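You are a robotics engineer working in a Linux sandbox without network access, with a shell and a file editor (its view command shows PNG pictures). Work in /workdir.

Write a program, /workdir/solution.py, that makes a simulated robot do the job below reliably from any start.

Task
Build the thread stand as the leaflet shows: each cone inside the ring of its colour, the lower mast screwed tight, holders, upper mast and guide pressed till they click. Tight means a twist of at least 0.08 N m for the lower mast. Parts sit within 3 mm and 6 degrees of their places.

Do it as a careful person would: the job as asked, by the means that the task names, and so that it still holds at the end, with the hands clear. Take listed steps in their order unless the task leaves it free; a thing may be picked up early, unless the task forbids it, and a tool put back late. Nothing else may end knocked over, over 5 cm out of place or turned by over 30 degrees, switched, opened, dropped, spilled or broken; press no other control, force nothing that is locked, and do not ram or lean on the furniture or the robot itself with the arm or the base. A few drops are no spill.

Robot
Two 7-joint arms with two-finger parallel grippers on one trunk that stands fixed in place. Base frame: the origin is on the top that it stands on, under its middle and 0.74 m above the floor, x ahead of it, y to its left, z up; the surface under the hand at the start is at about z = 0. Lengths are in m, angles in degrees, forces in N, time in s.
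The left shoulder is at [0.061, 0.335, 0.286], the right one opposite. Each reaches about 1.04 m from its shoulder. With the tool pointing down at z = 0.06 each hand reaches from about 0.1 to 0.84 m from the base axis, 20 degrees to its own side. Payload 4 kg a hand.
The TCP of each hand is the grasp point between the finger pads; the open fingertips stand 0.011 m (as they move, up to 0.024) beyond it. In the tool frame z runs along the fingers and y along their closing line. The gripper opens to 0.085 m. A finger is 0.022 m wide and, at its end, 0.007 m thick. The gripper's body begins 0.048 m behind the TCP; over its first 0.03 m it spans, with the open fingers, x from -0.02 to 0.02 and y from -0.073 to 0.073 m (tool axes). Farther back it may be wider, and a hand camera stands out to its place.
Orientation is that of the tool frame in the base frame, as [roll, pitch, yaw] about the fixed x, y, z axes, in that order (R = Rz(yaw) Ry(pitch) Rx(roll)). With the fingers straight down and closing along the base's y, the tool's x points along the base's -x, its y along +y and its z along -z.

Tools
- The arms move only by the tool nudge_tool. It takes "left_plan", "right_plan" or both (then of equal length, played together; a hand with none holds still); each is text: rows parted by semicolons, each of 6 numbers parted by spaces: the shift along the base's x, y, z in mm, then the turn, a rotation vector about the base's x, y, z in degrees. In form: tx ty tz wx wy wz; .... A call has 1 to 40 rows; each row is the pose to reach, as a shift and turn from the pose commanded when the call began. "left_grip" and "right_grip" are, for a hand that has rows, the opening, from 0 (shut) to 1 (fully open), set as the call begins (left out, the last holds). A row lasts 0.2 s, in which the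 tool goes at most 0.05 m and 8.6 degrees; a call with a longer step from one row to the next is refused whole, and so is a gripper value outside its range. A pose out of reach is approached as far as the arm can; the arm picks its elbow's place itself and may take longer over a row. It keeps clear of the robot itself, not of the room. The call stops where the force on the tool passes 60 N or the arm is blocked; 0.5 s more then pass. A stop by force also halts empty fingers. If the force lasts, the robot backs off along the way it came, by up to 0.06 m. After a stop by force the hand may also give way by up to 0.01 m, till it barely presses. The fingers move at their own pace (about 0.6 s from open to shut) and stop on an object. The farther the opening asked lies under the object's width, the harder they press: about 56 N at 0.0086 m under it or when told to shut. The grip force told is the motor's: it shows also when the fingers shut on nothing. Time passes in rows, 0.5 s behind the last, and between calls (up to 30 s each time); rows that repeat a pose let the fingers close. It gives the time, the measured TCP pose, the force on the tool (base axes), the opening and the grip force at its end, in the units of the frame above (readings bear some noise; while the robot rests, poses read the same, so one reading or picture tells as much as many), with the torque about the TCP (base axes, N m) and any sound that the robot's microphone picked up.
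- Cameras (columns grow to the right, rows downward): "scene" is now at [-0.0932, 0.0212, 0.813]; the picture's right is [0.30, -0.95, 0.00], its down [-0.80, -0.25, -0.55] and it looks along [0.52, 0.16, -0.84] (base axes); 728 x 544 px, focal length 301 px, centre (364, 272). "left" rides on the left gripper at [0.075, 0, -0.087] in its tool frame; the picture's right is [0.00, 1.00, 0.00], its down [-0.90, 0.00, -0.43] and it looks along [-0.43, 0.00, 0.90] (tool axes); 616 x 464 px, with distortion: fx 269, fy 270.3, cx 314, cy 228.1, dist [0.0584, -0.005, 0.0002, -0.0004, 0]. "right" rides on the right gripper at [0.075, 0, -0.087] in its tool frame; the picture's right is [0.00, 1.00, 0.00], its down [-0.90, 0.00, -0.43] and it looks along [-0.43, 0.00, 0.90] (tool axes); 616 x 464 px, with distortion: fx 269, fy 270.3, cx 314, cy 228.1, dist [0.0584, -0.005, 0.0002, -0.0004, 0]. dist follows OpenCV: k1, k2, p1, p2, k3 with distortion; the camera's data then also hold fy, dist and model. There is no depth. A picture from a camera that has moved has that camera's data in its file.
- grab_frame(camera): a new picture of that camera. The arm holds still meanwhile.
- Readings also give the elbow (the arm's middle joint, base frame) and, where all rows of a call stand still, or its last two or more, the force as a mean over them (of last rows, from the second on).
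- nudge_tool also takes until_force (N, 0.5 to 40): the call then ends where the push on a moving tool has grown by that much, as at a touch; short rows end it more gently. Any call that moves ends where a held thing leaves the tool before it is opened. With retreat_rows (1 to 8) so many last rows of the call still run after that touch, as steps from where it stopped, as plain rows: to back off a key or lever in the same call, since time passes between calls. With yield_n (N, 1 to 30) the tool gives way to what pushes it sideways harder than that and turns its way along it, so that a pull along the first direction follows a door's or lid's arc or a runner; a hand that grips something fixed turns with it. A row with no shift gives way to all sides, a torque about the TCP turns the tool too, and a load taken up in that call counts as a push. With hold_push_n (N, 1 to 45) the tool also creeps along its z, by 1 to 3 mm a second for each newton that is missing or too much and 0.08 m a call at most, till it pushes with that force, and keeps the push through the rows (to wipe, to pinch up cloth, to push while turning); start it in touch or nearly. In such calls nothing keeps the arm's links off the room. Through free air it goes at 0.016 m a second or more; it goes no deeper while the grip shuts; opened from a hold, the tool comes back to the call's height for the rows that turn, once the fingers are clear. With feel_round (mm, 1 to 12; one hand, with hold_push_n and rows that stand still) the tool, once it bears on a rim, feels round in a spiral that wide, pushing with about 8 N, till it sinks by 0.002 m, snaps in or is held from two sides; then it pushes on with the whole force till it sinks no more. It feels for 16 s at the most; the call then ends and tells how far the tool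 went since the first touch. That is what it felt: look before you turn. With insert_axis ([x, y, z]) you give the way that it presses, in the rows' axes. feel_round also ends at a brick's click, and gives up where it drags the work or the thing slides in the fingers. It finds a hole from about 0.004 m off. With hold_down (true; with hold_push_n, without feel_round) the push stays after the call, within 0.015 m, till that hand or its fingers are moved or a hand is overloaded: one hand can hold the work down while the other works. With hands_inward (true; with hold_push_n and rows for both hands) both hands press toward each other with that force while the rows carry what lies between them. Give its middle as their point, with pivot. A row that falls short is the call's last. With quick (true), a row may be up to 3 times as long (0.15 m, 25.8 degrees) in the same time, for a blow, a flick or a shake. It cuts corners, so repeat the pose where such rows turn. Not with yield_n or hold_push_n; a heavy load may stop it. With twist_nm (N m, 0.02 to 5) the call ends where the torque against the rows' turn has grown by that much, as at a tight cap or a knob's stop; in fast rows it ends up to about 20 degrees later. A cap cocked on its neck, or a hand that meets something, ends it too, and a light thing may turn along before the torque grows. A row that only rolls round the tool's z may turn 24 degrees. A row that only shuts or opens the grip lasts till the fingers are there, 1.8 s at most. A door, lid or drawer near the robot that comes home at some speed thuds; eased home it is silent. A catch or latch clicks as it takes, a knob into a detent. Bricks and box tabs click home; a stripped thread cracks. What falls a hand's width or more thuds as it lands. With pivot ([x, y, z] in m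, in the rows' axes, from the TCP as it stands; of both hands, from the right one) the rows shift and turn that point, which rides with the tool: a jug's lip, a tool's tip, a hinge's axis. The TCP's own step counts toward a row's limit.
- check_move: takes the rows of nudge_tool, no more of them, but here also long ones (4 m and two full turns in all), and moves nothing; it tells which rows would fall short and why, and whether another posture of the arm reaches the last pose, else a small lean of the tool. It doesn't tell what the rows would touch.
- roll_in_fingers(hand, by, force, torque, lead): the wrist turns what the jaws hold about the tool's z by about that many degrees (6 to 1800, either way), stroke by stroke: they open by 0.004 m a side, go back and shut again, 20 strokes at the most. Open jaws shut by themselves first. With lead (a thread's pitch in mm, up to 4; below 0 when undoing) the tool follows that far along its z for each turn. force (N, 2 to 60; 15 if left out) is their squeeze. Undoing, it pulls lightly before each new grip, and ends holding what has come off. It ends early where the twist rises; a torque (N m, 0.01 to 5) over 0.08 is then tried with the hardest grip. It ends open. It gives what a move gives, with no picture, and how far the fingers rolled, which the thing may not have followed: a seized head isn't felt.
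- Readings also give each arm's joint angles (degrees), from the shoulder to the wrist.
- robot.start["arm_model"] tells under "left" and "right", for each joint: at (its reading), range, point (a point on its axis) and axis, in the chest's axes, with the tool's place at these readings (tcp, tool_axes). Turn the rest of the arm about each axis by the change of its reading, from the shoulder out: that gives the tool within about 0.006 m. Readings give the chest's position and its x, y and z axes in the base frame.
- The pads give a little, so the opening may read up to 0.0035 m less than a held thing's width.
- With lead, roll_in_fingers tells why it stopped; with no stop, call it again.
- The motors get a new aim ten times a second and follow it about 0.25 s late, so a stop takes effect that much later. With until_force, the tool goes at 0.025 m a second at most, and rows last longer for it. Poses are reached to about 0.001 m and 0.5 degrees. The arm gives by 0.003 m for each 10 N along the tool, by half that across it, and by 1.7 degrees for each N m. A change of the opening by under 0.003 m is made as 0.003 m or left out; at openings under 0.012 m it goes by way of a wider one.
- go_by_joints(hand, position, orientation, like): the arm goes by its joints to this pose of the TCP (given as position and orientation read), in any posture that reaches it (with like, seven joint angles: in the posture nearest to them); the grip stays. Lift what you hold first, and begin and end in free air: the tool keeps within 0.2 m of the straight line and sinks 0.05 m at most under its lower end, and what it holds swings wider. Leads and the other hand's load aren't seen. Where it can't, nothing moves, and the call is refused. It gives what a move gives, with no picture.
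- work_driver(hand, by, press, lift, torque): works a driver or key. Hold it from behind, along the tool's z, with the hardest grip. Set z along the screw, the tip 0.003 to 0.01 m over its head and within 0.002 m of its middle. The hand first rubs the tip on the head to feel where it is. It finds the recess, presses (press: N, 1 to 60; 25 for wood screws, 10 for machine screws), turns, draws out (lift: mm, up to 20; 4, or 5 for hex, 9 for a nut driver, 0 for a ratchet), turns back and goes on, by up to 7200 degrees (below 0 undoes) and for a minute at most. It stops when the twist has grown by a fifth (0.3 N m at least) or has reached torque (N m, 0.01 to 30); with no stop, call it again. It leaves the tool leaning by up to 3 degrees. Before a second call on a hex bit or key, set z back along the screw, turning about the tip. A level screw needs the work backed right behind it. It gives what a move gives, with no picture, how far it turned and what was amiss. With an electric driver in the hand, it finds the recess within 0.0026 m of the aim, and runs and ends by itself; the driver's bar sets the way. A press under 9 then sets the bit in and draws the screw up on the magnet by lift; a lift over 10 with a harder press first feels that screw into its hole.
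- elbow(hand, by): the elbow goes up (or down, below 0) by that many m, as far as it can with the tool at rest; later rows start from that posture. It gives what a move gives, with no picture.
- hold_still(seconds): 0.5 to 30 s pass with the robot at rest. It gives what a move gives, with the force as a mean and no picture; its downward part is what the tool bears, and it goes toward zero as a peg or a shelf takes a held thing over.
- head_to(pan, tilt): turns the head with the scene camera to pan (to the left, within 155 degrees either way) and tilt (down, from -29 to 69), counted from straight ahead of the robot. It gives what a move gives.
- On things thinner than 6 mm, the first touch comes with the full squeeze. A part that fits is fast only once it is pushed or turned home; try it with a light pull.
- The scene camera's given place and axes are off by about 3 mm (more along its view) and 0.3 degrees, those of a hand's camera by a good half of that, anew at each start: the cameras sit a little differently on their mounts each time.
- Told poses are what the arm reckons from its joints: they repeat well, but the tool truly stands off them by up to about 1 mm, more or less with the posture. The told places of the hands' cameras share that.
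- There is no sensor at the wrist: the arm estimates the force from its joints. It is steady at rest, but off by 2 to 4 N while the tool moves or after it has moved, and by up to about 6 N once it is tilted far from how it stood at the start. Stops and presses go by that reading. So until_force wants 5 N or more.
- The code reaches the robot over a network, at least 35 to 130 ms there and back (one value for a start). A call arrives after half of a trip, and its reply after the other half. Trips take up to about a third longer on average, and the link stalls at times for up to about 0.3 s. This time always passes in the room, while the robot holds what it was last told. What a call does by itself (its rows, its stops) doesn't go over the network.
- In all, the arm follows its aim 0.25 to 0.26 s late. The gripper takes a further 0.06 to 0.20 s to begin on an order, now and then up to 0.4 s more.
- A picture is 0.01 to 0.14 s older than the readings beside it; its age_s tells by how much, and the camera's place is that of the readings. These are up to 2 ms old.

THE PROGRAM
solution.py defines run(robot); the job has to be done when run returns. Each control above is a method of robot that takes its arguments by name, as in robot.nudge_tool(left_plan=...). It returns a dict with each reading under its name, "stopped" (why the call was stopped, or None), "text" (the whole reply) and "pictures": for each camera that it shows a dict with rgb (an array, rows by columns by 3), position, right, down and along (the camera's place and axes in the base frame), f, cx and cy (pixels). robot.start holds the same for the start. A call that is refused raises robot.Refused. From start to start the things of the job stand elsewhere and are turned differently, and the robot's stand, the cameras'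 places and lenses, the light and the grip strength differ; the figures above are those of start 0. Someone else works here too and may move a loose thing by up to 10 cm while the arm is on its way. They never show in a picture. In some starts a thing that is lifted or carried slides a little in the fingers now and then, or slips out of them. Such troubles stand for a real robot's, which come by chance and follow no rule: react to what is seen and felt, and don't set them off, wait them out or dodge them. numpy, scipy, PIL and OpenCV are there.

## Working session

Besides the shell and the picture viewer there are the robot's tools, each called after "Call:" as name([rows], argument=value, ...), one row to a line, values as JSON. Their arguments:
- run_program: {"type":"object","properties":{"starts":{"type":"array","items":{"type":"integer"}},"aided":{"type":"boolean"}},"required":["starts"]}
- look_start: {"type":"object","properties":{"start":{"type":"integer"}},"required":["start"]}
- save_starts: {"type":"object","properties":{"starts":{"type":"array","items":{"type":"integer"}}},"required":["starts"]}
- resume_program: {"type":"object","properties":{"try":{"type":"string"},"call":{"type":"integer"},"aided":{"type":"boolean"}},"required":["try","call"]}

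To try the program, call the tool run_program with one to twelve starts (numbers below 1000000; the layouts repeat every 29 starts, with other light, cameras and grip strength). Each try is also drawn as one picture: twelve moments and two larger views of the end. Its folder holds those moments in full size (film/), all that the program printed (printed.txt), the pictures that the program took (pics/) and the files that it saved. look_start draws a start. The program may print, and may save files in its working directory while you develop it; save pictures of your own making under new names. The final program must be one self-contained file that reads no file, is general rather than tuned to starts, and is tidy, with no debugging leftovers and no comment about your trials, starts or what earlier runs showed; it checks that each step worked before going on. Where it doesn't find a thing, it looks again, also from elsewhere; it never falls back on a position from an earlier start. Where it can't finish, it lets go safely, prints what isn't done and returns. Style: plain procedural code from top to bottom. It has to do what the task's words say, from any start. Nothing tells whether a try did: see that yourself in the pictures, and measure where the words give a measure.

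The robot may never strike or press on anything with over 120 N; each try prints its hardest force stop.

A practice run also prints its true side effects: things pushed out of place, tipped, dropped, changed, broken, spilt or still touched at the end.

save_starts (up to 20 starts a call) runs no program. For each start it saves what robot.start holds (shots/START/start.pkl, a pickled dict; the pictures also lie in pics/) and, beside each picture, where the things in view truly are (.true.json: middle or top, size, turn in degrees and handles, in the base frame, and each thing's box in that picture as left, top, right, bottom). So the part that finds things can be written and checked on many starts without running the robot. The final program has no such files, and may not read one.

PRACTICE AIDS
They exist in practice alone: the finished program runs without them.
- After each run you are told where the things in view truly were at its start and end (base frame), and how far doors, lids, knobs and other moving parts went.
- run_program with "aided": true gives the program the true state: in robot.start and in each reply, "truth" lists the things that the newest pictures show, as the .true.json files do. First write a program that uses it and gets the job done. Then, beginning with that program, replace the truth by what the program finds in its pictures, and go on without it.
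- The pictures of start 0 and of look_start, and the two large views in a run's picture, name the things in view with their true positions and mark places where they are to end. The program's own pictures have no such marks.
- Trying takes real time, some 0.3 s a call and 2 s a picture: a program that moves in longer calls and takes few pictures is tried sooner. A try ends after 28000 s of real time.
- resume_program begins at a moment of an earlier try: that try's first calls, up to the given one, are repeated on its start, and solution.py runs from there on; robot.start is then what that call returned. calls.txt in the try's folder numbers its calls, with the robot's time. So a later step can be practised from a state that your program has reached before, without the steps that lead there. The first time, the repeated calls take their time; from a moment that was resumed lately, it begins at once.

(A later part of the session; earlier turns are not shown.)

```bash
cd /workdir && cat src/e_grasp.py src/f_survey.py
```

```text
# ---------------------------------------------------------------- choosing grips

# Height on the part where the pads' middle line meets its axis, that point's distance from
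# the fingertips, and the part's width there.
GRIP = {"cup": (0.0075, 0.0055, 0.057), "holder": (0.026, 0.010, 0.0325), "cone": (0.078, 0.008, 0.039),
        "lower": (0.072, 0.012, 0.015), "upper": (0.062, 0.012, 0.015), "guide": (0.019, 0.007, 0.025)}
LYING_GRIP = {"lower": (0.050, 0.010, 0.015), "upper": (0.040, 0.009, 0.015), "cone": (0.050, 0.012, 0.044),
              "holder": (0.020, 0.010, 0.033)}
FIT_LEANS = (0, -5, 5, -9, 9)
MOVE_LEANS = (0, -10, 10, -20, 20, -30, 30, -40, 40)
RAISE_LEANS = (-45, 45, -35, 35, -55, 55, -27, 27)
# For a lying part in a tight spot: the pads' shift along it, and the tilt of the closing line.
VARIANTS = [(shift, tilt) for tilt in (0, 8, -8, 15, -15) for shift in (0.0, -0.016, 0.014, 0.026)]
# How much wider than a part the jaws open, and the room to spare that is plenty.
PLAY, ENOUGH = 0.013, 0.006


def upright(thing):
    return thing["axis"][2] > 0.9


def grip_of(thing):
    return (GRIP if upright(thing) else LYING_GRIP)[thing["kind"]]


def pad_reach(thing, lean):
    """How far beyond the TCP the part's axis is to pass the pads."""
    _, depth, width = grip_of(thing)
    return fingertip(width) - depth - 0.006 * abs(np.sin(np.radians(lean)))


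def grip_poses(thing, yaws, lean, shift=0.0, tilt=0.0):
    """Poses that take the thing between the pads, with the fingertips off the table."""
    height, _, width = grip_of(thing)
    q = np.zeros((len(yaws), 6))
    q[:, 3], q[:, 4], q[:, 5] = yaws, lean, tilt
    q[:, :3] = thing["foot"] + (height + shift) * thing["axis"] - pad_reach(thing, lean) * frame(q)[..., 2]
    floor = 0.010 if thing["kind"] == "guide" else 0.0018
    q[:, 2] = np.maximum(q[:, 2], floor + abs(frame(q)[:, 2]) @ [0.011, (width + PLAY) / 2 + 0.005, fingertip(width)])
    return q


def grip_yaws(thing):
    """The hand's yaws for a grip, in groups that each hold the thing alike."""
    if thing["axis"][2] < np.cos(np.radians(4)):
        return [bearing(thing["axis"]) + np.array([turn]) for turn in (0, 180)]
    if thing["kind"] == "guide":
        return [thing["yaw"] + turn + np.arange(0, 360, 120) for turn in (0, 60, 30, 90)]
    if thing["kind"] == "holder":
        return [thing["yaw"] + np.arange(0, 360, 60)]
    return [np.arange(0, 360, 10)]


def in_hand(thing, p, axes):
    """The thing's place in the frame of a tool at p."""
    mark = heading(thing["yaw"]) if upright(thing) else unit(np.cross(UP, thing["axis"]))
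    return {"kind": thing["kind"], "foot": axes.T @ (thing["foot"] - p) * [1, 0, 1], "axis": unit(axes.T @ thing["axis"] * [1, 0, 1]),
            "mark": axes.T @ mark, "width": grip_of(thing)[2]}


def load_balls(held):
    """A held thing as balls in the tool frame."""
    kind, balls = held["kind"], []
    side = np.cross(held["axis"], held["mark"])
    if kind == "cup":
        balls = [(*(held["foot"] + 0.006 * held["axis"] + 0.022 * (np.cos(a) * held["mark"] + np.sin(a) * side)), 0.007)
                 for a in np.radians(np.arange(0, 360, 30))]
    else:
        for height in np.arange(0.004, length_of(kind), 0.012):
            radius = radius_at(kind, height)
            balls.append((*(held["foot"] + max(height, 0.7 * radius) * held["axis"]), radius))
    if kind == "guide":
        balls += [(*(held["foot"] + ARM_HEIGHT * held["axis"] + r * (np.cos(a) * held["mark"] + np.sin(a) * side)), 0.007)
                  for a in np.radians([0, 120, 240]) for r in (0.03, 0.045, 0.06)]
    return np.array([(*ball, 0.002) for ball in balls])


def set_poses(held, goal, yaws=None):
    """Poses that bring the held thing to the goal; the hand's yaw is free where the thing's is."""
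    slope = np.degrees(np.arctan2(-held["axis"][0], -held["axis"][2]))
    if upright(goal):
        lean = slope
        if goal["kind"] == "guide" and "entry" in goal:
            yaws = goal["yaw"] - bearing(frame([0, 0, 0, 0, lean, 0]) @ held["mark"]) + np.arange(0, 360, 120)
        elif yaws is None:
            yaws = np.arange(0, 360, 10)
    else:
        tilt = np.degrees(np.arccos(goal["axis"][2]))
        lean = min(slope + tilt, slope - tilt, key=lambda a: abs(wrap(a)))
        yaws = [bearing(goal["axis"]) - bearing(frame([0, 0, 0, 0, lean, 0]) @ held["axis"])]
    q = np.zeros((len(yaws), 6))
    q[:, 3], q[:, 4] = yaws, wrap(lean)
    q[:, :3] = goal["foot"] - frame(q) @ held["foot"]
    return q


def way_out(q, lift=0.02, back=0.045):
    """Poses from a grip out into free air: up, then back along the fingers."""
    way = np.stack([raised(q, h) for h in (0, lift / 2, lift, lift, lift)])
    way[3, ..., :3] -= back / 2 * frame(q)[..., 2]
    way[4, ..., :3] -= back * frame(q)[..., 2]
    return way


def way_off(q, goal):
    """Poses from the goal up to where the thing is clear of its seat, or the hand of the thing."""
    return way_out(q, goal["entry"] + 0.02, 0.0) if "entry" in goal else way_out(q, 0.03, 0.04)


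def rated(hand, way, width, skip, load):
    """The poses that begin these ways, the best first, and what each is worth."""
    room = np.minimum(0.002 * roll_spare(hand, way).min(0), 0.002 * posture(hand, way)[3].min(0))
    for part, opened, carried in ((way, width + PLAY, None), (way[2:], width, load), (way[:1], width, None)):
        if (room > 0).any():
            room[room > 0] = np.minimum(room[room > 0], slack(hand, part[:, room > 0], opened, skip, carried).min(0))
    for shunned_hand, q in S["shunned"]:
        near = (np.linalg.norm(way[0, :, :3] - q[:3], axis=1) < 0.012) & (abs(wrap(way[0, :, 3] - q[3])) < 8)
        room[near & (shunned_hand == hand) & (abs(way[0, :, 4:] - q[4:]).max(1) < 4)] = -1
    worth = np.minimum(room, ENOUGH) + 0.05 * np.minimum(room, 0.03) - 4e-6 * abs(posture(hand, way[0])[2])
    order = [k for k in np.argsort(-worth) if room[k] > 0]
    return way[0][order], worth[order]


def pads_sit_well(thing, q):
    """Whether the shut pads meet a lying thing where it has the grip's width, and nowhere wider."""
    width = grip_of(thing)[2]
    pads = hand_balls(width)[:16]
    gaps = rod_gap(q[:3] + pads[:, :3] @ frame(q).T, rods_of(thing)) - pads[:, 3]
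    return -0.0025 < gaps.min() < 0.0015


def grips(thing, leans, skip, variants=VARIANTS[:1]):
    """The ways of holding a thing that leave room: (hand, held, poses, worth)."""
    found = []
    for hand, lean, yaws in itertools.product(HANDS, leans, grip_yaws(thing)):
        options = []
        for shift, tilt in VARIANTS[:1] if upright(thing) else variants:
            q = grip_poses(thing, yaws, lean, shift, tilt)
            if (shift or tilt) and not pads_sit_well(thing, q[0]):
                continue
            held = in_hand(thing, q[0, :3], frame(q[0]))
            poses, worth = rated(hand, way_out(q), held["width"], skip, load_balls(held))
            if len(poses):
                options.append((hand, held, poses, worth[0] - 6e-5 * abs(tilt) - 0.01 * abs(shift)))
                if worth[0] > ENOUGH - 0.001:
                    break
        found += sorted(options, key=lambda option: -option[3])[:1]
    return sorted(found, key=lambda option: -option[3])


def placings(hand, held, goal, skip):
    q = set_poses(held, goal)
    if abs(q[0, 4]) > 66:
        return [], []
    return rated(hand, way_off(q, goal), held["width"], [*skip, *goal.get("on", [])], load_balls(held))


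def best_move(options, goal, skip):
    """The best of these grips for taking the thing to the goal: (worth, hand, poses, goal), or None."""
    best = None
    for hand, held, poses, worth in options:
        lean_cost = (4e-4 if "entry" in goal else 1e-5) * abs(poses[0, 4])
        if best and worth - lean_cost < best[0] + 0.0003:
            continue
        worths = placings(hand, held, goal, skip)[1]
        if len(worths) and (not best or min(worth, worths[0]) - lean_cost > best[0]):
            best = (min(worth, worths[0]) - lean_cost, hand, poses, goal)
    return best


def free_spots(thing, margin):
    """Places on the bare table with room round them, the roomiest and handiest first."""
    x, y = np.meshgrid(np.arange(0.12, 0.66, 0.01), np.arange(-0.62, 0.62, 0.01))
    points = np.column_stack([x.ravel(), y.ravel(), 0.006 + 0 * x.ravel()])
    rods = [rod for other in S["things"] if other is not thing for rod in rods_of(other)]
    rods += fixed_rods()
    room = np.minimum(rod_gap(points, rods, 0.15), ground_gap(points))
    tall = np.minimum(rod_gap(points + 0.1 * UP, rods, 0.15), map_gap(points + 0.12 * UP))
    reach = np.min([abs(np.hypot(*(points - S["arm"][hand]["shoulder"])[:, :2].T) - 0.42) for hand in HANDS], 0)
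    worth = np.minimum(room, 0.06) + 0.5 * np.minimum(tall, 0.14) - 0.15 * reach
    worth -= 0.05 * np.linalg.norm(points - S["base"]["foot"], axis=1)
    worth[room < margin] = -1
    spots = []
    while worth.max() > -1 and len(spots) < 16:
        spots.append(points[worth.argmax()] * [1, 1, 0])
        worth[np.linalg.norm(points - spots[-1], axis=1) < 0.06] = -1
    return spots


def laid_down(thing, middle, direction):
    """The thing as it would lie on the table."""
    kind = thing["kind"]
    slope = {"lower": 0.047, "upper": 0.0, "cone": 0.09, "holder": 0.14}[kind]
    axis = unit(heading(direction) - slope * UP)
    return {**thing, "foot": (middle - 0.5 * length_of(kind) * axis) * [1, 1, 0] + radius_at(kind, 0.004) * UP, "axis": axis}


def room_for(thing):
    return 0.075 if thing["kind"] == "guide" else radius_at(thing["kind"], 0.004) + 0.015


def direct_move(thing, seat, skip=None):
    """The best move of a standing thing straight to its seat, or None."""
    skip, leans = skip or itself(thing), FIT_LEANS[:1] if thing["kind"] == "lower" else FIT_LEANS
    return best_move(grips(thing, leans, skip), seat, skip) if upright(thing) else None


def lying_places(thing):
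    """Ways in which the thing could lie on the table with room round it."""
    rods = [rod for other in S["things"] if other is not thing for rod in rods_of(other)]
    for spot, direction in itertools.product(free_spots(thing, 0.03), range(0, 360, 30)):
        lying = laid_down(thing, spot, direction)
        line = lying["foot"] + np.linspace(0, length_of(thing["kind"]), 6)[:, None] * lying["axis"]
        if min(rod_gap(line, rods).min(), ground_gap(line).min()) > radius_at(thing["kind"], 0.004) + 0.012:
            yield lying


def next_move(thing, seat):
    """The next move on a thing's way to its seat: straight there, or first to a better place on the table."""
    skip, choices = itself(thing), []

    def offer(move, *later):
        if move:
            choices.append((min(move[0], *later), *move[1:]))
        return bool(move) and choices[-1][0] > 0.004

    first_grips = grips(thing, MOVE_LEANS if upright(thing) else RAISE_LEANS, skip, VARIANTS)
    done, stands = offer(direct_move(thing, seat), 1), []
    for spot in [] if done else free_spots(thing, room_for(thing)):
        stand = {**thing, "foot": spot, "axis": UP}
        onward = direct_move(stand, seat, skip)
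        if onward:
            stands.append((stand, onward[0]))
            done = offer(best_move(first_grips, stand, skip), onward[0])
            if done:
                break
    first_grips = [] if done or upright(thing) else grips(thing, MOVE_LEANS, skip, VARIANTS)
    for lying in lying_places(thing) if first_grips else []:
        second_grips = grips(lying, RAISE_LEANS[:4], skip)
        move = second_grips and best_move(first_grips, lying, skip)
        for stand, worth in stands[:4] if move else []:
            onward = best_move(second_grips, stand, skip)
            if onward and (offer(move, onward[0], worth) or choices[-1][0] == move[0]):
                return max(choices, key=lambda choice: choice[0])
    return max(choices, key=lambda choice: choice[0], default=None)


def clearing_move(thing):
    """A move that takes a loose part out of the way of a good grip on this thing: (part, move), or None."""
    loose = [other for other in S["things"] if other is not thing and other["kind"] in GRIP and "entry" not in other and upright(other)]
    plans = []
    for hand, held, poses, worth in grips(thing, MOVE_LEANS, [thing] + loose, VARIANTS):
        hindering = [part for part in loose if slack(hand, way_out(poses[0]), held["width"] + PLAY,
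                                                     [thing] + [other for other in loose if other is not part]).min() < min(worth, 0.005) - 0.001]
        if hindering:
            plans.append((min(worth, ENOUGH) - 0.001 * len(hindering) - 0.0005 * (hindering[0]["kind"] == "upper"), hindering[0]))
    for worth, part in sorted(plans, key=lambda plan: -plan[0])[:6]:
        options = grips(part, MOVE_LEANS, [part])
        spots = [spot for spot in free_spots(part, room_for(part)) if np.linalg.norm(spot - middle_of(thing)) > 0.16]
        for spot in spots if options else []:
            stand = {**part, "foot": spot, "axis": UP}
            move = best_move(options, stand, [part])
            if move and move[0] > 0.002 and grips(stand, FIT_LEANS[:1], [part]):
                return part, (min(worth, move[0]), *move[1:])
    return None

# ---------------------------------------------------------------- looking about

CAMERA_AT = np.array([0.075, 0.0, -0.087])
CAMERA_VIEW = unit([-0.21, 0.0, 0.98])
HIGH_VIEWS, CLOSE_VIEWS = (0.33, 0.37), (0.14, 0.18, 0.23, 0.28, 0.33)
WORK_CENTRE = np.array([0.35, 0.0, 0.0])


def view_poses(hand, point, heights, facing=None):
    """Poses that have the point in the middle of the camera's free view, the best first."""
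    yaw, lean, height = (a.ravel() for a in np.meshgrid(np.arange(0.0, 360, 15), [-32.0, -22, -12, -2, 8, 18, 28], heights))
    q = np.column_stack([0 * yaw, 0 * yaw, height, yaw, lean, 0 * yaw])
    camera, sight = frame(q) @ CAMERA_AT, frame(q) @ CAMERA_VIEW
    q[:, :2] = (point - camera + sight * ((height + camera[:, 2] - point[2]) / sight[:, 2])[:, None])[:, :2]
    cost = abs(lean + 12) / 20 + abs(posture(hand, q)[2]) / 150 + 10 * (height - heights[0])
    if facing is not None:
        cost += abs(wrap(yaw - facing, 180)) / 40
    good = np.minimum(slack(hand, q, FULL_OPENING), 0.002 * roll_spare(hand, q)) > 0.012
    order = [k for k in np.argsort(cost) if good[k]]
    return q[order], cost[order]


def look_over(points, facings, heights):
    """Takes a picture over each point, with the hand that stands best for it."""
    plans = {hand: [] for hand in HANDS}
    for point, facing in zip(points, facings):
        options = {hand: view_poses(hand, point, heights, facing) for hand in HANDS}
        options = {hand: option for hand, option in options.items() if len(option[0])}
        if options:
            hand = min(options, key=lambda h: options[h][1][0] + 0.5 * np.linalg.norm(point - S["arm"][h]["shoulder"]))
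            plans[hand].append(options[hand][0])
    views = []
    for hand in sorted(HANDS, key=lambda h: S["parked"][h]):
        side = 1 if hand == "left" else -1
        for poses in sorted(plans[hand], key=lambda q: -side * bearing(q[0, :3] - S["arm"][hand]["shoulder"])):
            use(hand, poses[0, :3])
            if any(travel(hand, q, FULL_OPENING) for q in poses[:12:3]):
                views.append(snap(hand))
    return views



def look_round(centre, radius, count, heights=HIGH_VIEWS):
    angles = bearing(centre) + (np.arange(count) + 0.5) * 360 / count
    return look_over([centre + radius * heading(angle) for angle in angles], angles, heights)


def look_closely(things):
    """Takes two close pictures of each thing, from either side of it."""
    sides = [(middle_of(thing), bearing(middle_of(thing) if upright(thing) else thing["axis"]) + turn)
             for thing in things for turn in (90, -90)]
    return look_over([point + 0.055 * heading(side) for point, side in sides], [side for _, side in sides], CLOSE_VIEWS)


def strange_spots(centre):
    """The nearest small patches of table that are neither bare nor known things."""
    labels, count = ndimage.label(S["ground"] < 0)
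    patches = [np.argwhere(labels == k + 1) for k in range(count)]
    feet = [(GRID_LOW + CELL * np.r_[patch.mean(0), 0]) * [1, 1, 0] for patch in patches if 4 <= len(patch) <= 70]
    feet = sorted([foot for foot in feet if np.linalg.norm(foot - centre) < 0.55], key=lambda foot: np.linalg.norm(foot - centre))
    return [{"kind": "patch", "foot": foot, "axis": UP} for foot in feet[:2]]


def look_for_base():
    """Finds the base with the head's camera, turning the head if need be; returns the pictures."""
    pan, tilt = S["robot"].start["head pan, tilt"]
    views = []
    for turn in (0, 35, -35):
        if abs(S["reading"]["head pan, tilt"][0] - pan - turn) > 2:
            command("head_to", pan=pan + turn, tilt=tilt)
        views.append(snap("scene"))
        base = find_base(views, WORK_CENTRE, 0.6)
        if base:
            break
    else:
        views += look_round(WORK_CENTRE, 0.25, 6)
        base = find_base(views, WORK_CENTRE, 0.6)
    if not base:
        raise Trouble("the base is not to be seen")
    S["base"] = base
    return views


def survey(steps):
    """Finds the base and the loose parts for these steps, and maps what else stands about."""
    wanted = [{"kind": "block"}] + [sort_of(*step) for step in steps]
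    places = [k for kind, k in steps if kind == steps[0][0]]
    for hand in HANDS:
        park(hand)
    views = look_for_base()
    centre = S["base"]["foot"]
    views += look_over([centre], [bearing(centre)], HIGH_VIEWS) + look_round(centre, 0.33, 6)
    S["base"] = find_base(views, centre, 0.15) or S["base"]
    calibrate(views)
    inspected, rings = [], [(0.18, 5), (0.52, 10)]
    for _ in range(7):
        S["things"] = [S["base"]] + built_parts(S["base"])
        seated = [part_on_seat(sort_of(steps[0][0], j), k, views_on(seat_for(steps[0][0], k), views)[0][:3] or views[:1])
                  for k in places for j in (places if steps[0][0] == "cone" else [k])]
        found, doubts = find_things(views, wanted, centre, 0.6, seated)
        S["things"] += found
        map_room(views, anew=True)
        lacking = sum(thing["kind"] != "block" for thing in found) < len(steps)
        unsure = [thing for thing in found + doubts if thing["likeness"] < 0.5 or not upright(thing) or "place" in thing]
        unsure = [thing for thing in unsure + (strange_spots(centre) if lacking else [])
                  if all(np.linalg.norm(middle_of(thing) - point) > 0.04 for point in inspected)]
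        if unsure:
            inspected += [middle_of(thing) for thing in unsure]
            views += look_closely(unsure)
        elif rings and lacking:
            views += look_round(centre, *rings.pop(0))
        else:
            break


def locate(thing, views, reach=0.006, others=()):
    """Fits a known thing anew to fresh pictures; False if they don't bear it out."""
    others = [other for other in S["things"] if other is not thing and other["kind"] != "block"] + list(others)
    fitted = fit_on_table(thing, views, others, reach, 0.0001 if upright(thing) and "on" not in thing else 0.002)
    match, points = edge_match(fitted, views[-1], others)
    if match < 0.33 or points < 25:
        return False
    thing.update(fitted)
    return True


def locate_stand(view, others=()):
    """Fits the base anew to a picture and moves the parts on it along; False if it isn't seen."""
    base = S["base"]
    hiding = built_parts(base) + list(others)
    fitted = fit_on_table(base, [view], hiding, 0.004)
    if edge_match(fitted, view, hiding)[0] < 0.45:
        fitted = find_base([view], base["foot"], 0.15)
    if fitted:
        base.update(fitted)
        for part in S["things"]:
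            if "entry" in part:
                part.update(seat_of(base, part["kind"], part["place"]))
    return bool(fitted)


def check_unmoved(views, skip=()):
    """Raises Trouble if a picture shows bare table where a thing should be."""
    for thing in S["things"]:
        if thing["kind"] in ("base", "block", "lower") or "entry" in thing or any(thing is other for other in skip):
            continue
        if any(body_share(thing, view, view["bare"]) > 0.55 for view in views):
            raise Trouble("the %s is no longer where it was" % thing["kind"])
```

Call:
run_program(starts=[0,1,2,4], aided=true)

```text
start 0: the program ran to its end; ended at 880 s after 442 calls; force stops 0; side effects: none; picture: runs/014_start0/film.png
truly, at the start (base frame, m): thread stand base middle [0.4, 0.131, 0.034], turned 178.0 degrees; cone cup middle [0.612, 0.243, 0.006], turned 69.0 degrees; red thread cone middle [0.137, 0.186, 0.05], turned 144.0 degrees; cone cup middle [0.599, 0.153, 0.006], turned -80.0 degrees; blue thread cone middle [0.348, 0.303, 0.05], turned -130.0 degrees; cone cup middle [0.748, 0.144, 0.006], turned -45.0 degrees; yellow thread cone middle [0.26, 0.336, 0.05], turned 157.0 degrees; cone holder middle [0.714, 0.223, 0.02], turned -85.0 degrees; cone holder middle [0.764, 0.042, 0.02], turned 10.0 degrees; cone holder middle [0.62, 0.044, 0.02], turned -20.0 degrees; lower mast middle [0.482, -0.018, 0.01], turned 29.0 degrees; upper mast middle [0.172, 0.019, 0.055], turned 180.0 degrees; thread guide middle [0.882, 0.107, 0.011], turned 108.0 degrees; thread stand leaflet middle [0.32, -0.15, 0.133], turned 178.0 degrees; peg block middle [0.2, 0.019, 0.011], turned 180.0 degrees; new comb middle [0.405, -0.324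, 0.016], turned 0.0 degrees
truly, at the end (base frame, m): thread stand base middle [0.399, 0.131, 0.034], turned 178.0 degrees; cone cup middle [0.346, 0.102, 0.022], turned 69.0 degrees; red thread cone middle [0.4, 0.19, 0.07], turned 154.0 degrees; cone cup middle [0.401, 0.19, 0.022], turned -80.0 degrees; blue thread cone middle [0.347, 0.101, 0.07], turned -130.0 degrees; cone cup middle [0.45, 0.098, 0.022], turned -96.0 degrees; yellow thread cone middle [0.451, 0.099, 0.07], turned 97.0 degrees; cone holder middle [0.45, 0.099, 0.04], turned -59.0 degrees; lower mast middle [0.399, 0.131, 0.066], turned 19.0 degrees; upper mast middle [0.399, 0.131, 0.144], turned -139.0 degrees; thread guide middle [0.412, 0.122, 0.189], turned 58.0 degrees; motor middle [-0.115, -0.31, 0.018], turned 0.0 degrees; receiver middle [-0.058, -0.305, 0.009], turned 0.0 degrees
127 Trouble: the left hand finds no way there
880 The stand is built.

start 1: the program ran to its end; ended at 663 s after 333 calls; force stops 0; side effects: none; picture: runs/014_start1/film.png
truly, at the start (base frame, m): thread stand base middle [0.401, 0.105, 0.034], turned 179.0 degrees; cone cup middle [0.675, 0.251, 0.006], turned -87.0 degrees; red thread cone middle [0.093, 0.056, 0.05], turned -152.0 degrees; cone cup middle [0.579, 0.113, 0.006], turned -39.0 degrees; blue thread cone middle [0.202, 0.263, 0.05], turned -84.0 degrees; cone cup middle [0.485, 0.274, 0.006], turned -95.0 degrees; yellow thread cone middle [0.096, 0.206, 0.05], turned 129.0 degrees; cone holder middle [0.794, 0.051, 0.02], turned -30.0 degrees; cone holder middle [0.726, 0.104, 0.02], turned 85.0 degrees; cone holder middle [0.661, 0.034, 0.02], turned 102.0 degrees; lower mast middle [0.401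, -0.033, 0.01], turned 47.0 degrees; upper mast middle [0.185, 0.061, 0.055], turned -174.0 degrees; thread guide middle [0.799, 0.276, 0.011], turned 59.0 degrees; thread stand leaflet middle [0.323, -0.177, 0.133], turned 179.0 degrees; peg block middle [0.213, 0.063, 0.011], turned -174.0 degrees
truly, at the end (base frame, m): thread stand base middle [0.4, 0.105, 0.034], turned 179.0 degrees; cone cup middle [0.452, 0.073, 0.022], turned -147.0 degrees; red thread cone middle [0.403, 0.165, 0.07], turned -172.0 degrees; cone cup middle [0.348, 0.075, 0.022], turned -28.0 degrees; blue thread cone middle [0.349, 0.075, 0.07], turned -75.0 degrees; cone cup middle [0.401, 0.165, 0.022], turned -144.0 degrees; yellow thread cone middle [0.452, 0.072, 0.07], turned 178.0 degrees; cone holder middle [0.452, 0.073, 0.04], turned 111.0 degrees; lower mast middle [0.4, 0.105, 0.066], turned -109.0 degrees; upper mast middle [0.4, 0.105, 0.144], turned 165.0 degrees; thread guide middle [0.413, 0.097, 0.187], turned 59.0 degrees; motor middle [-0.115, -0.31, 0.018], turned 0.0 degrees; receiver middle [-0.058, -0.305, 0.009], turned 0.0 degrees
663 The stand is built.

start 2: the program ran to its end; ended at 835 s after 411 calls; force stops 0; side effects: none; picture: runs/014_start2/film.png
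truly, at the start (base frame, m): thread stand base middle [0.397, 0.27, 0.034], turned -139.0 degrees; cone cup middle [0.436, 0.551, 0.006], turned 159.0 degrees; red thread cone middle [0.187, 0.122, 0.05], turned 76.0 degrees; cone cup middle [0.525, 0.366, 0.006], turned -135.0 degrees; blue thread cone middle [0.213, -0.06, 0.05], turned 133.0 degrees; cone cup middle [0.63, 0.319, 0.006], turned -154.0 degrees; yellow thread cone middle [0.032, 0.12, 0.05], turned -146.0 degrees; cone holder middle [0.476, 0.471, 0.02], turned -42.0 degrees; cone holder middle [0.558, 0.456, 0.02], turned -142.0 degrees; cone holder middle [0.695, 0.39, 0.02], turned 34.0 degrees; lower mast middle [0.141, -0.004, 0.01], turned 138.0 degrees; upper mast middle [0.352, 0.009, 0.055], turned -116.0 degrees; thread guide middle [0.617, 0.597, 0.011], turned 176.0 degrees; thread stand leaflet middle [0.52, -0.032, 0.133], turned -137.0 degrees; peg block middle [0.364, 0.034, 0.011], turned -116.0 degrees; main shaft middle [0.289, -0.317, 0.06], turned 45.0 degrees
truly, at the end (base frame, m): thread stand base middle [0.398, 0.27, 0.034], turned -139.0 degrees; cone cup middle [0.457, 0.281, 0.022], turned 49.0 degrees; red thread cone middle [0.359, 0.315, 0.07], turned 126.0 degrees; cone cup middle [0.359, 0.315, 0.022], turned -165.0 degrees; blue thread cone middle [0.379, 0.214, 0.07], turned 133.0 degrees; cone cup middle [0.378, 0.213, 0.022], turned -125.0 degrees; yellow thread cone middle [0.457, 0.282, 0.07], turned -96.0 degrees; cone holder middle [0.457, 0.281, 0.04], turned -69.0 degrees; cone holder middle [0.378, 0.213, 0.04], turned -129.0 degrees; lower mast middle [0.398, 0.27, 0.066], turned -65.0 degrees; upper mast middle [0.398, 0.27, 0.144], turned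 -105.0 degrees; thread guide middle [0.412, 0.273, 0.187], turned 99.0 degrees; flybar middle [0.112, -0.496, 0.009], turned 45.0 degrees; building stand middle [0.166, -0.576, 0.01], turned 45.0 degrees
388 Trouble: the holder is no longer where it was
835 The stand is built.

start 4: the program ran to its end; ended at 880 s after 426 calls; force stops 0; side effects: none; picture: runs/014_start4/film.png
truly, at the start (base frame, m): thread stand base middle [0.316, -0.148, 0.034], turned -89.0 degrees; cone cup middle [0.154, -0.059, 0.006], turned -107.0 degrees; cone cup middle [0.245, 0.044, 0.006], turned 168.0 degrees; blue thread cone middle [0.262, -0.307, 0.05], turned 21.0 degrees; cone cup middle [0.343, 0.071, 0.006], turned -5.0 degrees; yellow thread cone middle [0.259, -0.407, 0.05], turned -133.0 degrees; cone holder middle [0.164, 0.02, 0.02], turned 119.0 degrees; cone holder middle [0.329, 0.156, 0.02], turned 160.0 degrees; cone holder middle [0.174, 0.199, 0.02], turned -65.0 degrees; lower mast middle [0.147, -0.378, 0.01], turned 170.0 degrees; upper mast middle [0.385, -0.365, 0.055], turned -69.0 degrees; thread guide middle [0.389, 0.313, 0.011], turned -100.0 degrees; music box leaflet middle [0.586, 0.215, 0.133], turned 90.0 degrees; thread stand leaflet middle [0.582, -0.272, 0.133], turned -77.0 degrees; peg block middle [0.375, -0.339, 0.011], turned -69.0 degrees
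truly, at the end (base frame, m): thread stand base middle [0.316, -0.148, 0.034], turned -89.0 degrees; cone cup middle [0.256, -0.149, 0.022], turned -67.0 degrees; red thread cone middle [0.256, -0.149, 0.07], turned 24.0 degrees; cone cup middle [0.344, -0.096, 0.022], turned 99.0 degrees; blue thread cone middle [0.348, -0.2, 0.07], turned 31.0 degrees; cone cup middle [0.347, -0.199, 0.022], turned 15.0 degrees; yellow thread cone middle [0.344, -0.094, 0.07], turned -73.0 degrees; cone holder middle [0.347, -0.199, 0.04], turned 161.0 degrees; lower mast middle [0.316, -0.148, 0.066], turned -130.0 degrees; upper mast middle [0.316, -0.148, 0.144], turned -19.0 degrees; thread guide middle [0.301, -0.148, 0.187], turned -88.0 degrees; small yellow t-shirt middle [0.176, -0.79, 0.034], its own corners (two of the hem, then the upper outer ends) [[0.08, -0.825, 0.007], [0.17, -0.831, 0.003], [0.245, -0.861, 0.002], [0.143, -0.695, 0.002]], the middle of its top edge [0.277, -0.753, 0.01], 23% lying open
506 Trouble: the cup is no longer where it was
880 The stand is built.
```

```bash
cd /workdir && for s in 0 1 2 4; do echo "== $s"; grep -E "SURVEY|PRINT|SEATED|press|\* |REFUSED|CRASH" runs/014_start$s/log.txt | cut -c1-170; done
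```

```text
== 0
  92 #44 SURVEY cpu 17 13 of 13 leaflets 2 [('lower', 0.61, '[452 21 14]', 'lying')]
 127 #58 PRINT Trouble: the left hand finds no way there
 210 #103 SURVEY cpu 16 13 of 13 leaflets 2 [('lower', 0.62, '[446 363 13]', 'lying')]
 264 #137    * roll_in_fingers None  480.0
 298 #138    * roll_in_fingers None  480.0
 342 #139    * roll_in_fingers the twist at the wrist rose to the torque asked for  444.0
 388 #142   SEATED lower 0 0.60 h-0.3 t0 True truth e[-0.1 0.1 -0.7]
 413 #160   SEATED cup 0 0.82 h0.4 t0 True truth e[-0.8 0.1 -0.0]
 437 #178   SEATED cup 1 0.79 h0.5 t0 True truth e[-0.2 -0.4 -0.1]
 462 #196   SEATED cup 2 0.76 h0.4 t0 True truth e[-0.7 -0.5 -0.1]
 497 #216    * nudge_tool stopped in row 4 (right hand): it sank and bears again, or is held from two sides; the commanded pose is now the measured one  
 505 #219    * nudge_tool None snap 
 507 #219   press 0.6 snap
 512 #223   SEATED holder 1 0.68 h2.4 t0 True truth e[0.3 0.5 -0.3] y-23
 547 #243    * nudge_tool None snap 
 550 #243   press 1.7 snap
 554 #247   SEATED holder 0 0.65 h1.3 t0 True truth e[-0.6 -0.6 -1.4] y-23
 601 #282    * nudge_tool None snap 
 603 #282   press 0.7 snap
 608 #286   SEATED holder 2 0.74 h0.8 t0 True truth e[-0.5 -0.7 -0.4] y27
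 668 #311   SEATED cone 0 0.82 h2.2 t0 True truth e[2.5 0.8 -0.2]
 706 #333   SEATED cone 1 0.79 h-0.5 t0 True truth e[-1.4 0.2 -0.2]
 752 #356   SEATED cone 2 0.84 h1.9 t0 True truth e[-1.2 0.1 -0.2]
 788 #377    * nudge_tool None snap 
 790 #377   press -0.0 snap
 794 #381   SEATED upper 0 0.77 h-0.3 t0 True truth e[-0.7 -1.3 -0.0]
 846 #419   press 0.8 
 850 #423   SEATED guide 0 0.60 h0.3 t0 True truth e[0.0 -0.9 -1.7] y-1
 867 #435   press 1.3 
 871 #439   SEATED guide 0 0.68 h0.1 t0 True truth e[-0.8 0.0 -1.7] y-0
 880 #442 PRINT The stand is built.
== 1
  95 #44 SURVEY cpu 18 13 of 13 leaflets 2 [('lower', 0.61, '[437 -68 13]', 'lying')]
 162 #82    * roll_in_fingers None  480.0
 196 #83    * roll_in_fingers None  480.0
 241 #84    * roll_in_fingers the twist at the wrist rose to the torque asked for  444.0
 286 #87   SEATED lower 0 0.63 h-0.5 t0 True truth e[0.4 -0.4 -0.7]
 312 #105   SEATED cup 0 0.81 h0.8 t0 True truth e[0.9 -1.0 0.1]
 337 #123   SEATED cup 1 0.78 h0.4 t0 True truth e[0.1 -0.5 0.1]
 359 #141   SEATED cup 2 0.81 h0.5 t0 True truth e[-0.4 -0.0 0.1]
 381 #158    * nudge_tool None snap 
 383 #158   press 0.8 snap
 387 #162   SEATED holder 0 0.61 h1.2 t0 True truth e[-0.1 -0.9 -0.4] y-21
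 409 #179    * nudge_tool None snap 
 411 #179   press 0.5 snap
 415 #183   SEATED holder 2 0.74 h1.6 t0 True truth e[0.1 0.2 -0.4] y-21
 456 #217    * nudge_tool None snap 
 460 #217   press 0.8 snap
 464 #221   SEATED holder 1 0.70 h1.8 t0 True truth e[0.5 -0.5 -0.4] y19
 525 #245   SEATED cone 1 0.77 h-0.3 t0 True truth e[-0.5 0.4 -0.2]
 547 #261    * nudge_tool stopped in row 4 (right hand): it sank and bears again, or is held from two sides; the commanded pose is now the measured one  
 560 #266   SEATED cone 2 0.82 h0.3 t0 True truth e[-0.1 1.2 -0.3]
 586 #284   SEATED cone 0 0.80 h0.2 t0 True truth e[-0.3 -0.7 -0.3]
 605 #301    * nudge_tool None snap 
 607 #301   press -0.1 snap
 611 #305   SEATED upper 0 0.72 h1.2 t0 True truth e[1.2 -0.9 -0.1]
 650 #326    * nudge_tool None snap 
 652 #326   press 0.1 snap
 656 #330   SEATED guide 0 0.70 h1.0 t0 True truth e[1.5 -0.5 0.2] y-0
 663 #333 PRINT The stand is built.
== 2
  98 #44 SURVEY cpu 17 13 of 13 leaflets 2 [('lower', 0.65, '[179 27 15]', 'lying'), ('cone', 0.55, '[213 -61 0]', ''), ('holder', 0.5, '[559 455 -0]', '')]
 201 #101    * roll_in_fingers None  480.0
 236 #102    * roll_in_fingers None  480.0
 279 #103    * roll_in_fingers None  480.0
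 314 #104    * roll_in_fingers the twist at the wrist rose to the torque asked for  2.0
 329 #107   SEATED lower 0 0.51 h0.3 t0 True truth e[-0.5 -0.7 -0.5]
 360 #128   SEATED cup 0 0.72 h0.7 t0 True truth e[-0.2 -0.8 0.4]
 385 #146   SEATED cup 2 0.67 h0.4 t0 True truth e[-1.3 -0.7 0.5]
 388 #150 PRINT Trouble: the holder is no longer where it was
 441 #180 SURVEY cpu 8 10 of 10 leaflets 2 [('holder', 0.53, '[559 455 -0]', '')]
 480 #199   SEATED cup 1 0.70 h1.2 t0 True truth e[-0.4 0.2 0.3]
 500 #215    * nudge_tool stopped in row 4 (left hand): it sank and bears again, or is held from two sides; the commanded pose is now the measured one  
 513 #217    * nudge_tool None snap 
 516 #217   press 0.4 snap
 521 #221   SEATED holder 0 0.44 h1.4 t0 True truth e[0.3 -1.6 -0.1] y-20
 544 #238    * nudge_tool None snap 
 546 #238   press 0.1 snap
 551 #242   SEATED holder 2 0.66 h1.5 t0 True truth e[-0.5 -0.7 -0.0] y20
 572 #258    * nudge_tool None snap 
 576 #258   press 0.2 snap
 580 #262   SEATED holder 1 0.60 h5.1 t0 False truth e[-0.2 0.2 0.0] y20
 616 #278   press 4.0 
 620 #282   SEATED holder 1 0.59 h4.7 t0 False truth e[-0.3 -0.4 -0.0] y20
 638 #294   press 3.9 
 642 #298   SEATED holder 1 0.65 h1.1 t0 True truth e[-0.4 -0.3 -0.1] y20
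 668 #316   SEATED cone 1 0.79 h-1.3 t0 True truth e[-1.2 -1.5 -0.1]
 710 #338   SEATED cone 0 0.79 h1.1 t0 True truth e[0.0 -0.3 -0.0]
 737 #356   SEATED cone 2 0.80 h1.3 t0 True truth e[-0.4 -1.7 -0.0]
 775 #378    * nudge_tool None snap 
 777 #378   press -0.4 snap
 781 #382   SEATED upper 0 0.69 h1.8 t0 True truth e[-0.5 -0.6 0.2]
 821 #404    * nudge_tool None snap 
 824 #404   press -0.4 snap
 828 #408   SEATED guide 0 0.65 h1.6 t0 True truth e[0.7 -2.0 0.4] y2
 835 #411 PRINT The stand is built.
== 4
 200 #92 SURVEY cpu 43 13 of 13 leaflets 2 [('lower', 0.43, '[160 -331 8]', 'lying')]
 306 #149    * roll_in_fingers None  480.0
 340 #150    * roll_in_fingers None  480.0
 383 #151    * roll_in_fingers the twist at the wrist rose to the torque asked for  445.0
 429 #154   SEATED lower 0 0.48 h-2.6 t0 True truth e[1.4 0.5 -1.2]
 456 #172   SEATED cup 0 0.79 h-1.9 t0 True truth e[-1.5 -0.4 -0.9]
 480 #190   SEATED cup 2 0.75 h-1.9 t0 True truth e[-0.4 0.9 -1.2]
 506 #201 PRINT Trouble: the cup is no longer where it was
 565 #232   SEATED cup 1 0.08 h1.5 t0 True truth e[89.9 -50.2 -0.1]
 565 #232 SURVEY cpu 8 10 of 10 leaflets 2 []
 597 #250   SEATED cup 1 0.76 h0.5 t0 True truth e[-0.8 1.3 -0.1]
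 618 #266    * nudge_tool None snap 
 621 #266   press 1.9 snap
 626 #270   SEATED holder 0 0.66 h1.8 t0 True truth e[-0.6 0.1 -1.6] y-19
 651 #287    * nudge_tool None snap 
 653 #287   press 0.7 snap
 658 #291   SEATED holder 2 0.73 h0.9 t0 True truth e[-0.7 0.5 -0.6] y21
 682 #308    * nudge_tool None snap 
 684 #308   press 0.7 snap
 688 #312   SEATED holder 1 0.70 h1.7 t0 True truth e[-0.9 1.2 -0.6] y20
 727 #334   SEATED cone 1 0.75 h-1.3 t0 True truth e[-1.4 0.7 -0.4]
 767 #356   SEATED cone 0 0.80 h-0.3 t0 True truth e[-0.6 0.6 -0.4]
 788 #372    * nudge_tool stopped in row 4 (right hand): it sank and bears again, or is held from two sides; the commanded pose is now the measured one  
 806 #377   SEATED cone 2 0.81 h-0.4 t0 True truth e[0.0 -0.4 -0.4]
 826 #394    * nudge_tool None snap 
 828 #394   press -0.0 snap
 832 #398   SEATED upper 0 0.76 h-0.4 t0 True truth e[-0.8 0.9 -0.2]
 864 #419    * nudge_tool None snap 
 866 #419   press 0.3 snap
 870 #423   SEATED guide 0 0.74 h-1.7 t0 True truth e[-0.9 -0.4 0.0] y-1
 880 #426 PRINT The stand is built.
```

View /workdir/runs/014_start0/film.png

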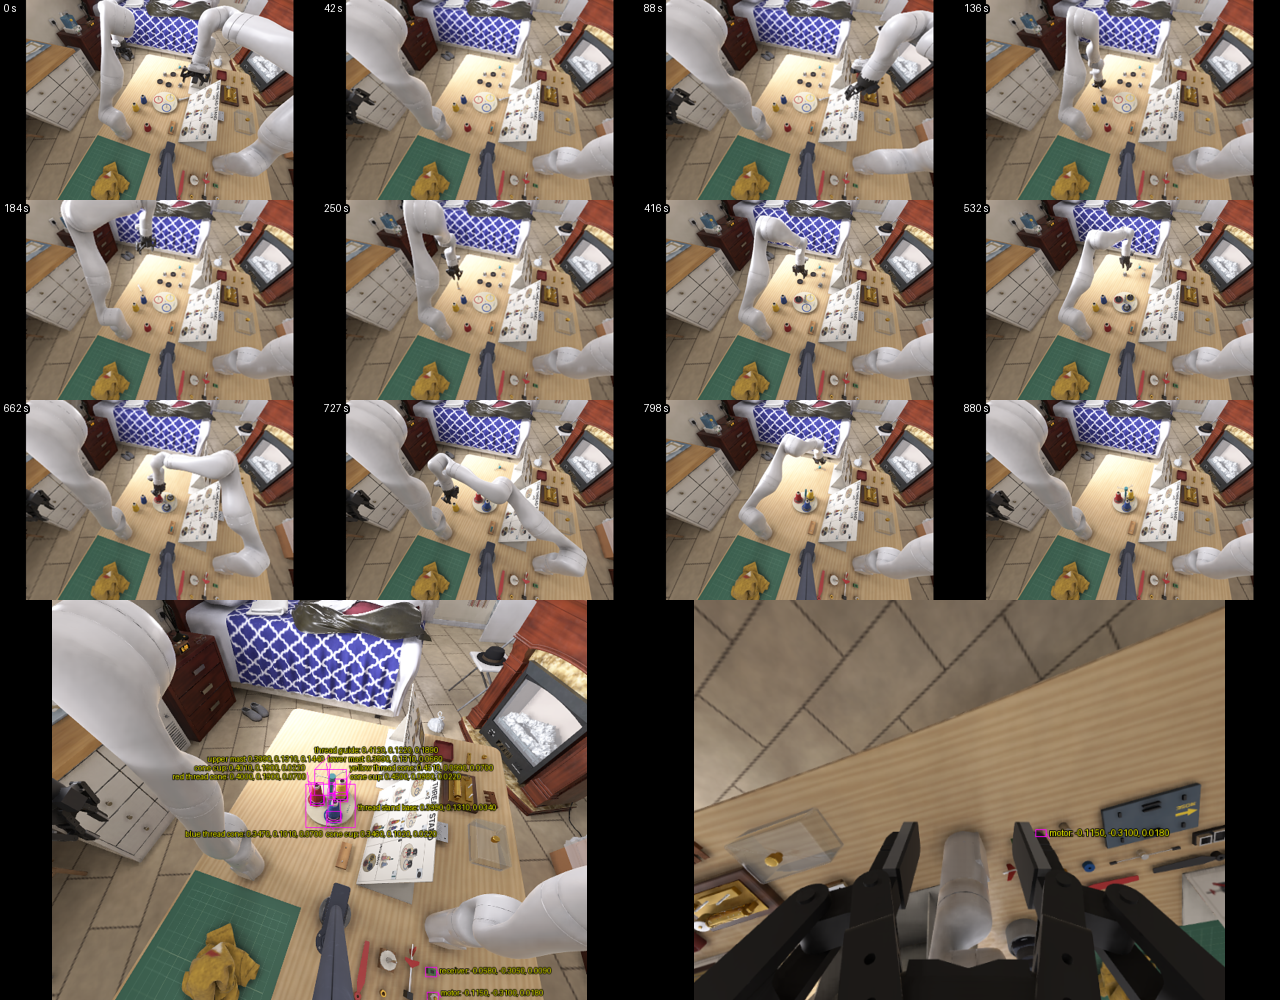

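```bash
cd /workdir && sed -n '1,14p' runs/014_start0/log.txt | cut -c1-170; tail -22 runs/014_start0/log.txt | cut -c1-170; sed -n '412,422p' runs/014_start0/calls.txt | cut -c1-330; ls runs/014_start0
```

```text
  92 #44   close looks [('lower', 0.64, '[451 21 12]')] 2
  92 #44 SURVEY cpu 17 13 of 13 leaflets 2 [('lower', 0.61, '[452 21 14]', 'lying')]
  92 #44 PLAN lower 0 left [481 -17 27](-53 -10 0) [431 400 12]lying 
 120 #52   locate lower True 0.51 d[-0.3 -0.7 0.1] e[-0.9 -1.2 0.4] tilt 94/93
 122 #54   locate lower True 0.53 d[-0.1 0.6 -0.7] e[-0.9 -0.5 -0.6] tilt 95/93
 127 #58   hold 0.35 w14.9 F45 d[-0.0 -0.0] 0.0 e[0.5 -0.3 -0.8] tilt 95/93
 127 #58 PRINT Trouble: the left hand finds no way there
 131 #61   hold 0.26 w14.9 F45 d[0.0 -0.0] 0.0 e[0.6 0.0 0.1] tilt 93/92
 140 #66   locate lower True 0.48 d[-0.1 0.4 1.9] e[0.3 -0.5 -0.5] tilt 95/93
 210 #103   close looks [('lower', 0.61, '[446 364 12]')] 2
 210 #103 SURVEY cpu 16 13 of 13 leaflets 2 [('lower', 0.62, '[446 363 13]', 'lying')]
 210 #103 PLAN lower 0 left [485 403 28](46 35 0) [470 410 0] 
 222 #107   locate lower True 0.44 d[0.7 2.2 0.3] e[1.5 -0.6 -0.4] tilt 94/93
 224 #109   locate lower True 0.45 d[-0.0 -0.0 -0.1] e[1.5 -0.6 -0.5] tilt 94/93
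 798 #385   locate guide True 0.69 d[1.3 1.0 0.0] e[-0.8 -0.5 0.2] y0
 800 #387   locate guide True 0.72 d[0.3 -0.5 0.0] e[-0.5 -1.0 0.2] y-0
 806 #391   hold 0.48 w25.9 F52 d[-0.0 -0.0] 0.0 e[-0.7 0.4 0.2] y-0
 809 #394   hold 0.55 w25.9 F52 d[-2.5 4.3] 0.0 e[0.2 -0.0 -4.5] y0
 818 #399   locate guide True 0.76 d[-0.8 -0.7 0.0] e[-1.4 0.0 0.2] y0
 818 #399 PLAN guide 0 left [479 340 36](10 0 0) seat 
 824 #404   locate guide True 0.74 d[0.8 -0.7 0.0] e[-0.6 -0.6 0.2] y0
 825 #406   locate guide True 0.72 d[0.6 -0.0 0.0] e[-0.0 -0.7 0.3] y-0
 831 #410   hold 0.53 w25.9 F50 d[0.0 0.0] -0.0 e[0.4 0.0 -0.2] y-0 tilt 0/1
 834 #413   hold 0.53 w25.9 F50 d[-0.0 0.0] -0.0 e[0.5 0.2 0.5] y-1
 834 #413   stand True 0.95 d[1.0 -0.2] 0.0 e[0.3 -1.4] y-0
 838 #415   sink 1.5 off [0.6 0.5] lean -0.1
 846 #419   press 0.8 
 850 #423   stand True 0.95 d[-0.1 0.3] -0.0 e[0.2 -1.1] y-0
 850 #423   SEATED guide 0 0.60 h0.3 t0 True truth e[0.0 -0.9 -1.7] y-1
 850 #423 PLAN guide 0 left [399 130 212](328 0 0) seat 
 853 #427   locate guide True 0.70 d[-0.2 -0.6 1.5] e[-0.1 -1.5 -0.0] y-0
 855 #429   locate guide True 0.72 d[0.3 -0.2 0.3] e[0.3 -1.7 0.3] y0
 867 #435   press 1.3 
 871 #439   stand True 0.94 d[-0.7 0.1] 0.0 e[-0.5 -1.0] y-0
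 871 #439   SEATED guide 0 0.68 h0.1 t0 True truth e[-0.8 0.0 -1.7] y-0
 880 #442 PRINT The stand is built.
412 833.9 s nudge_tool
413 833.9 s grab_frame
414 835.4 s nudge_tool
415 837.5 s nudge_tool
416 839.1 s nudge_tool
417 841.0 s nudge_tool
418 843.4 s nudge_tool
419 846.0 s nudge_tool
420 846.7 s nudge_tool
421 848.3 s nudge_tool
422 850.0 s nudge_tool
calls.txt
film
film.png
holds.pkl
log.txt
pics
printed.txt
solution.py
world1.pkl
world2.pkl
```

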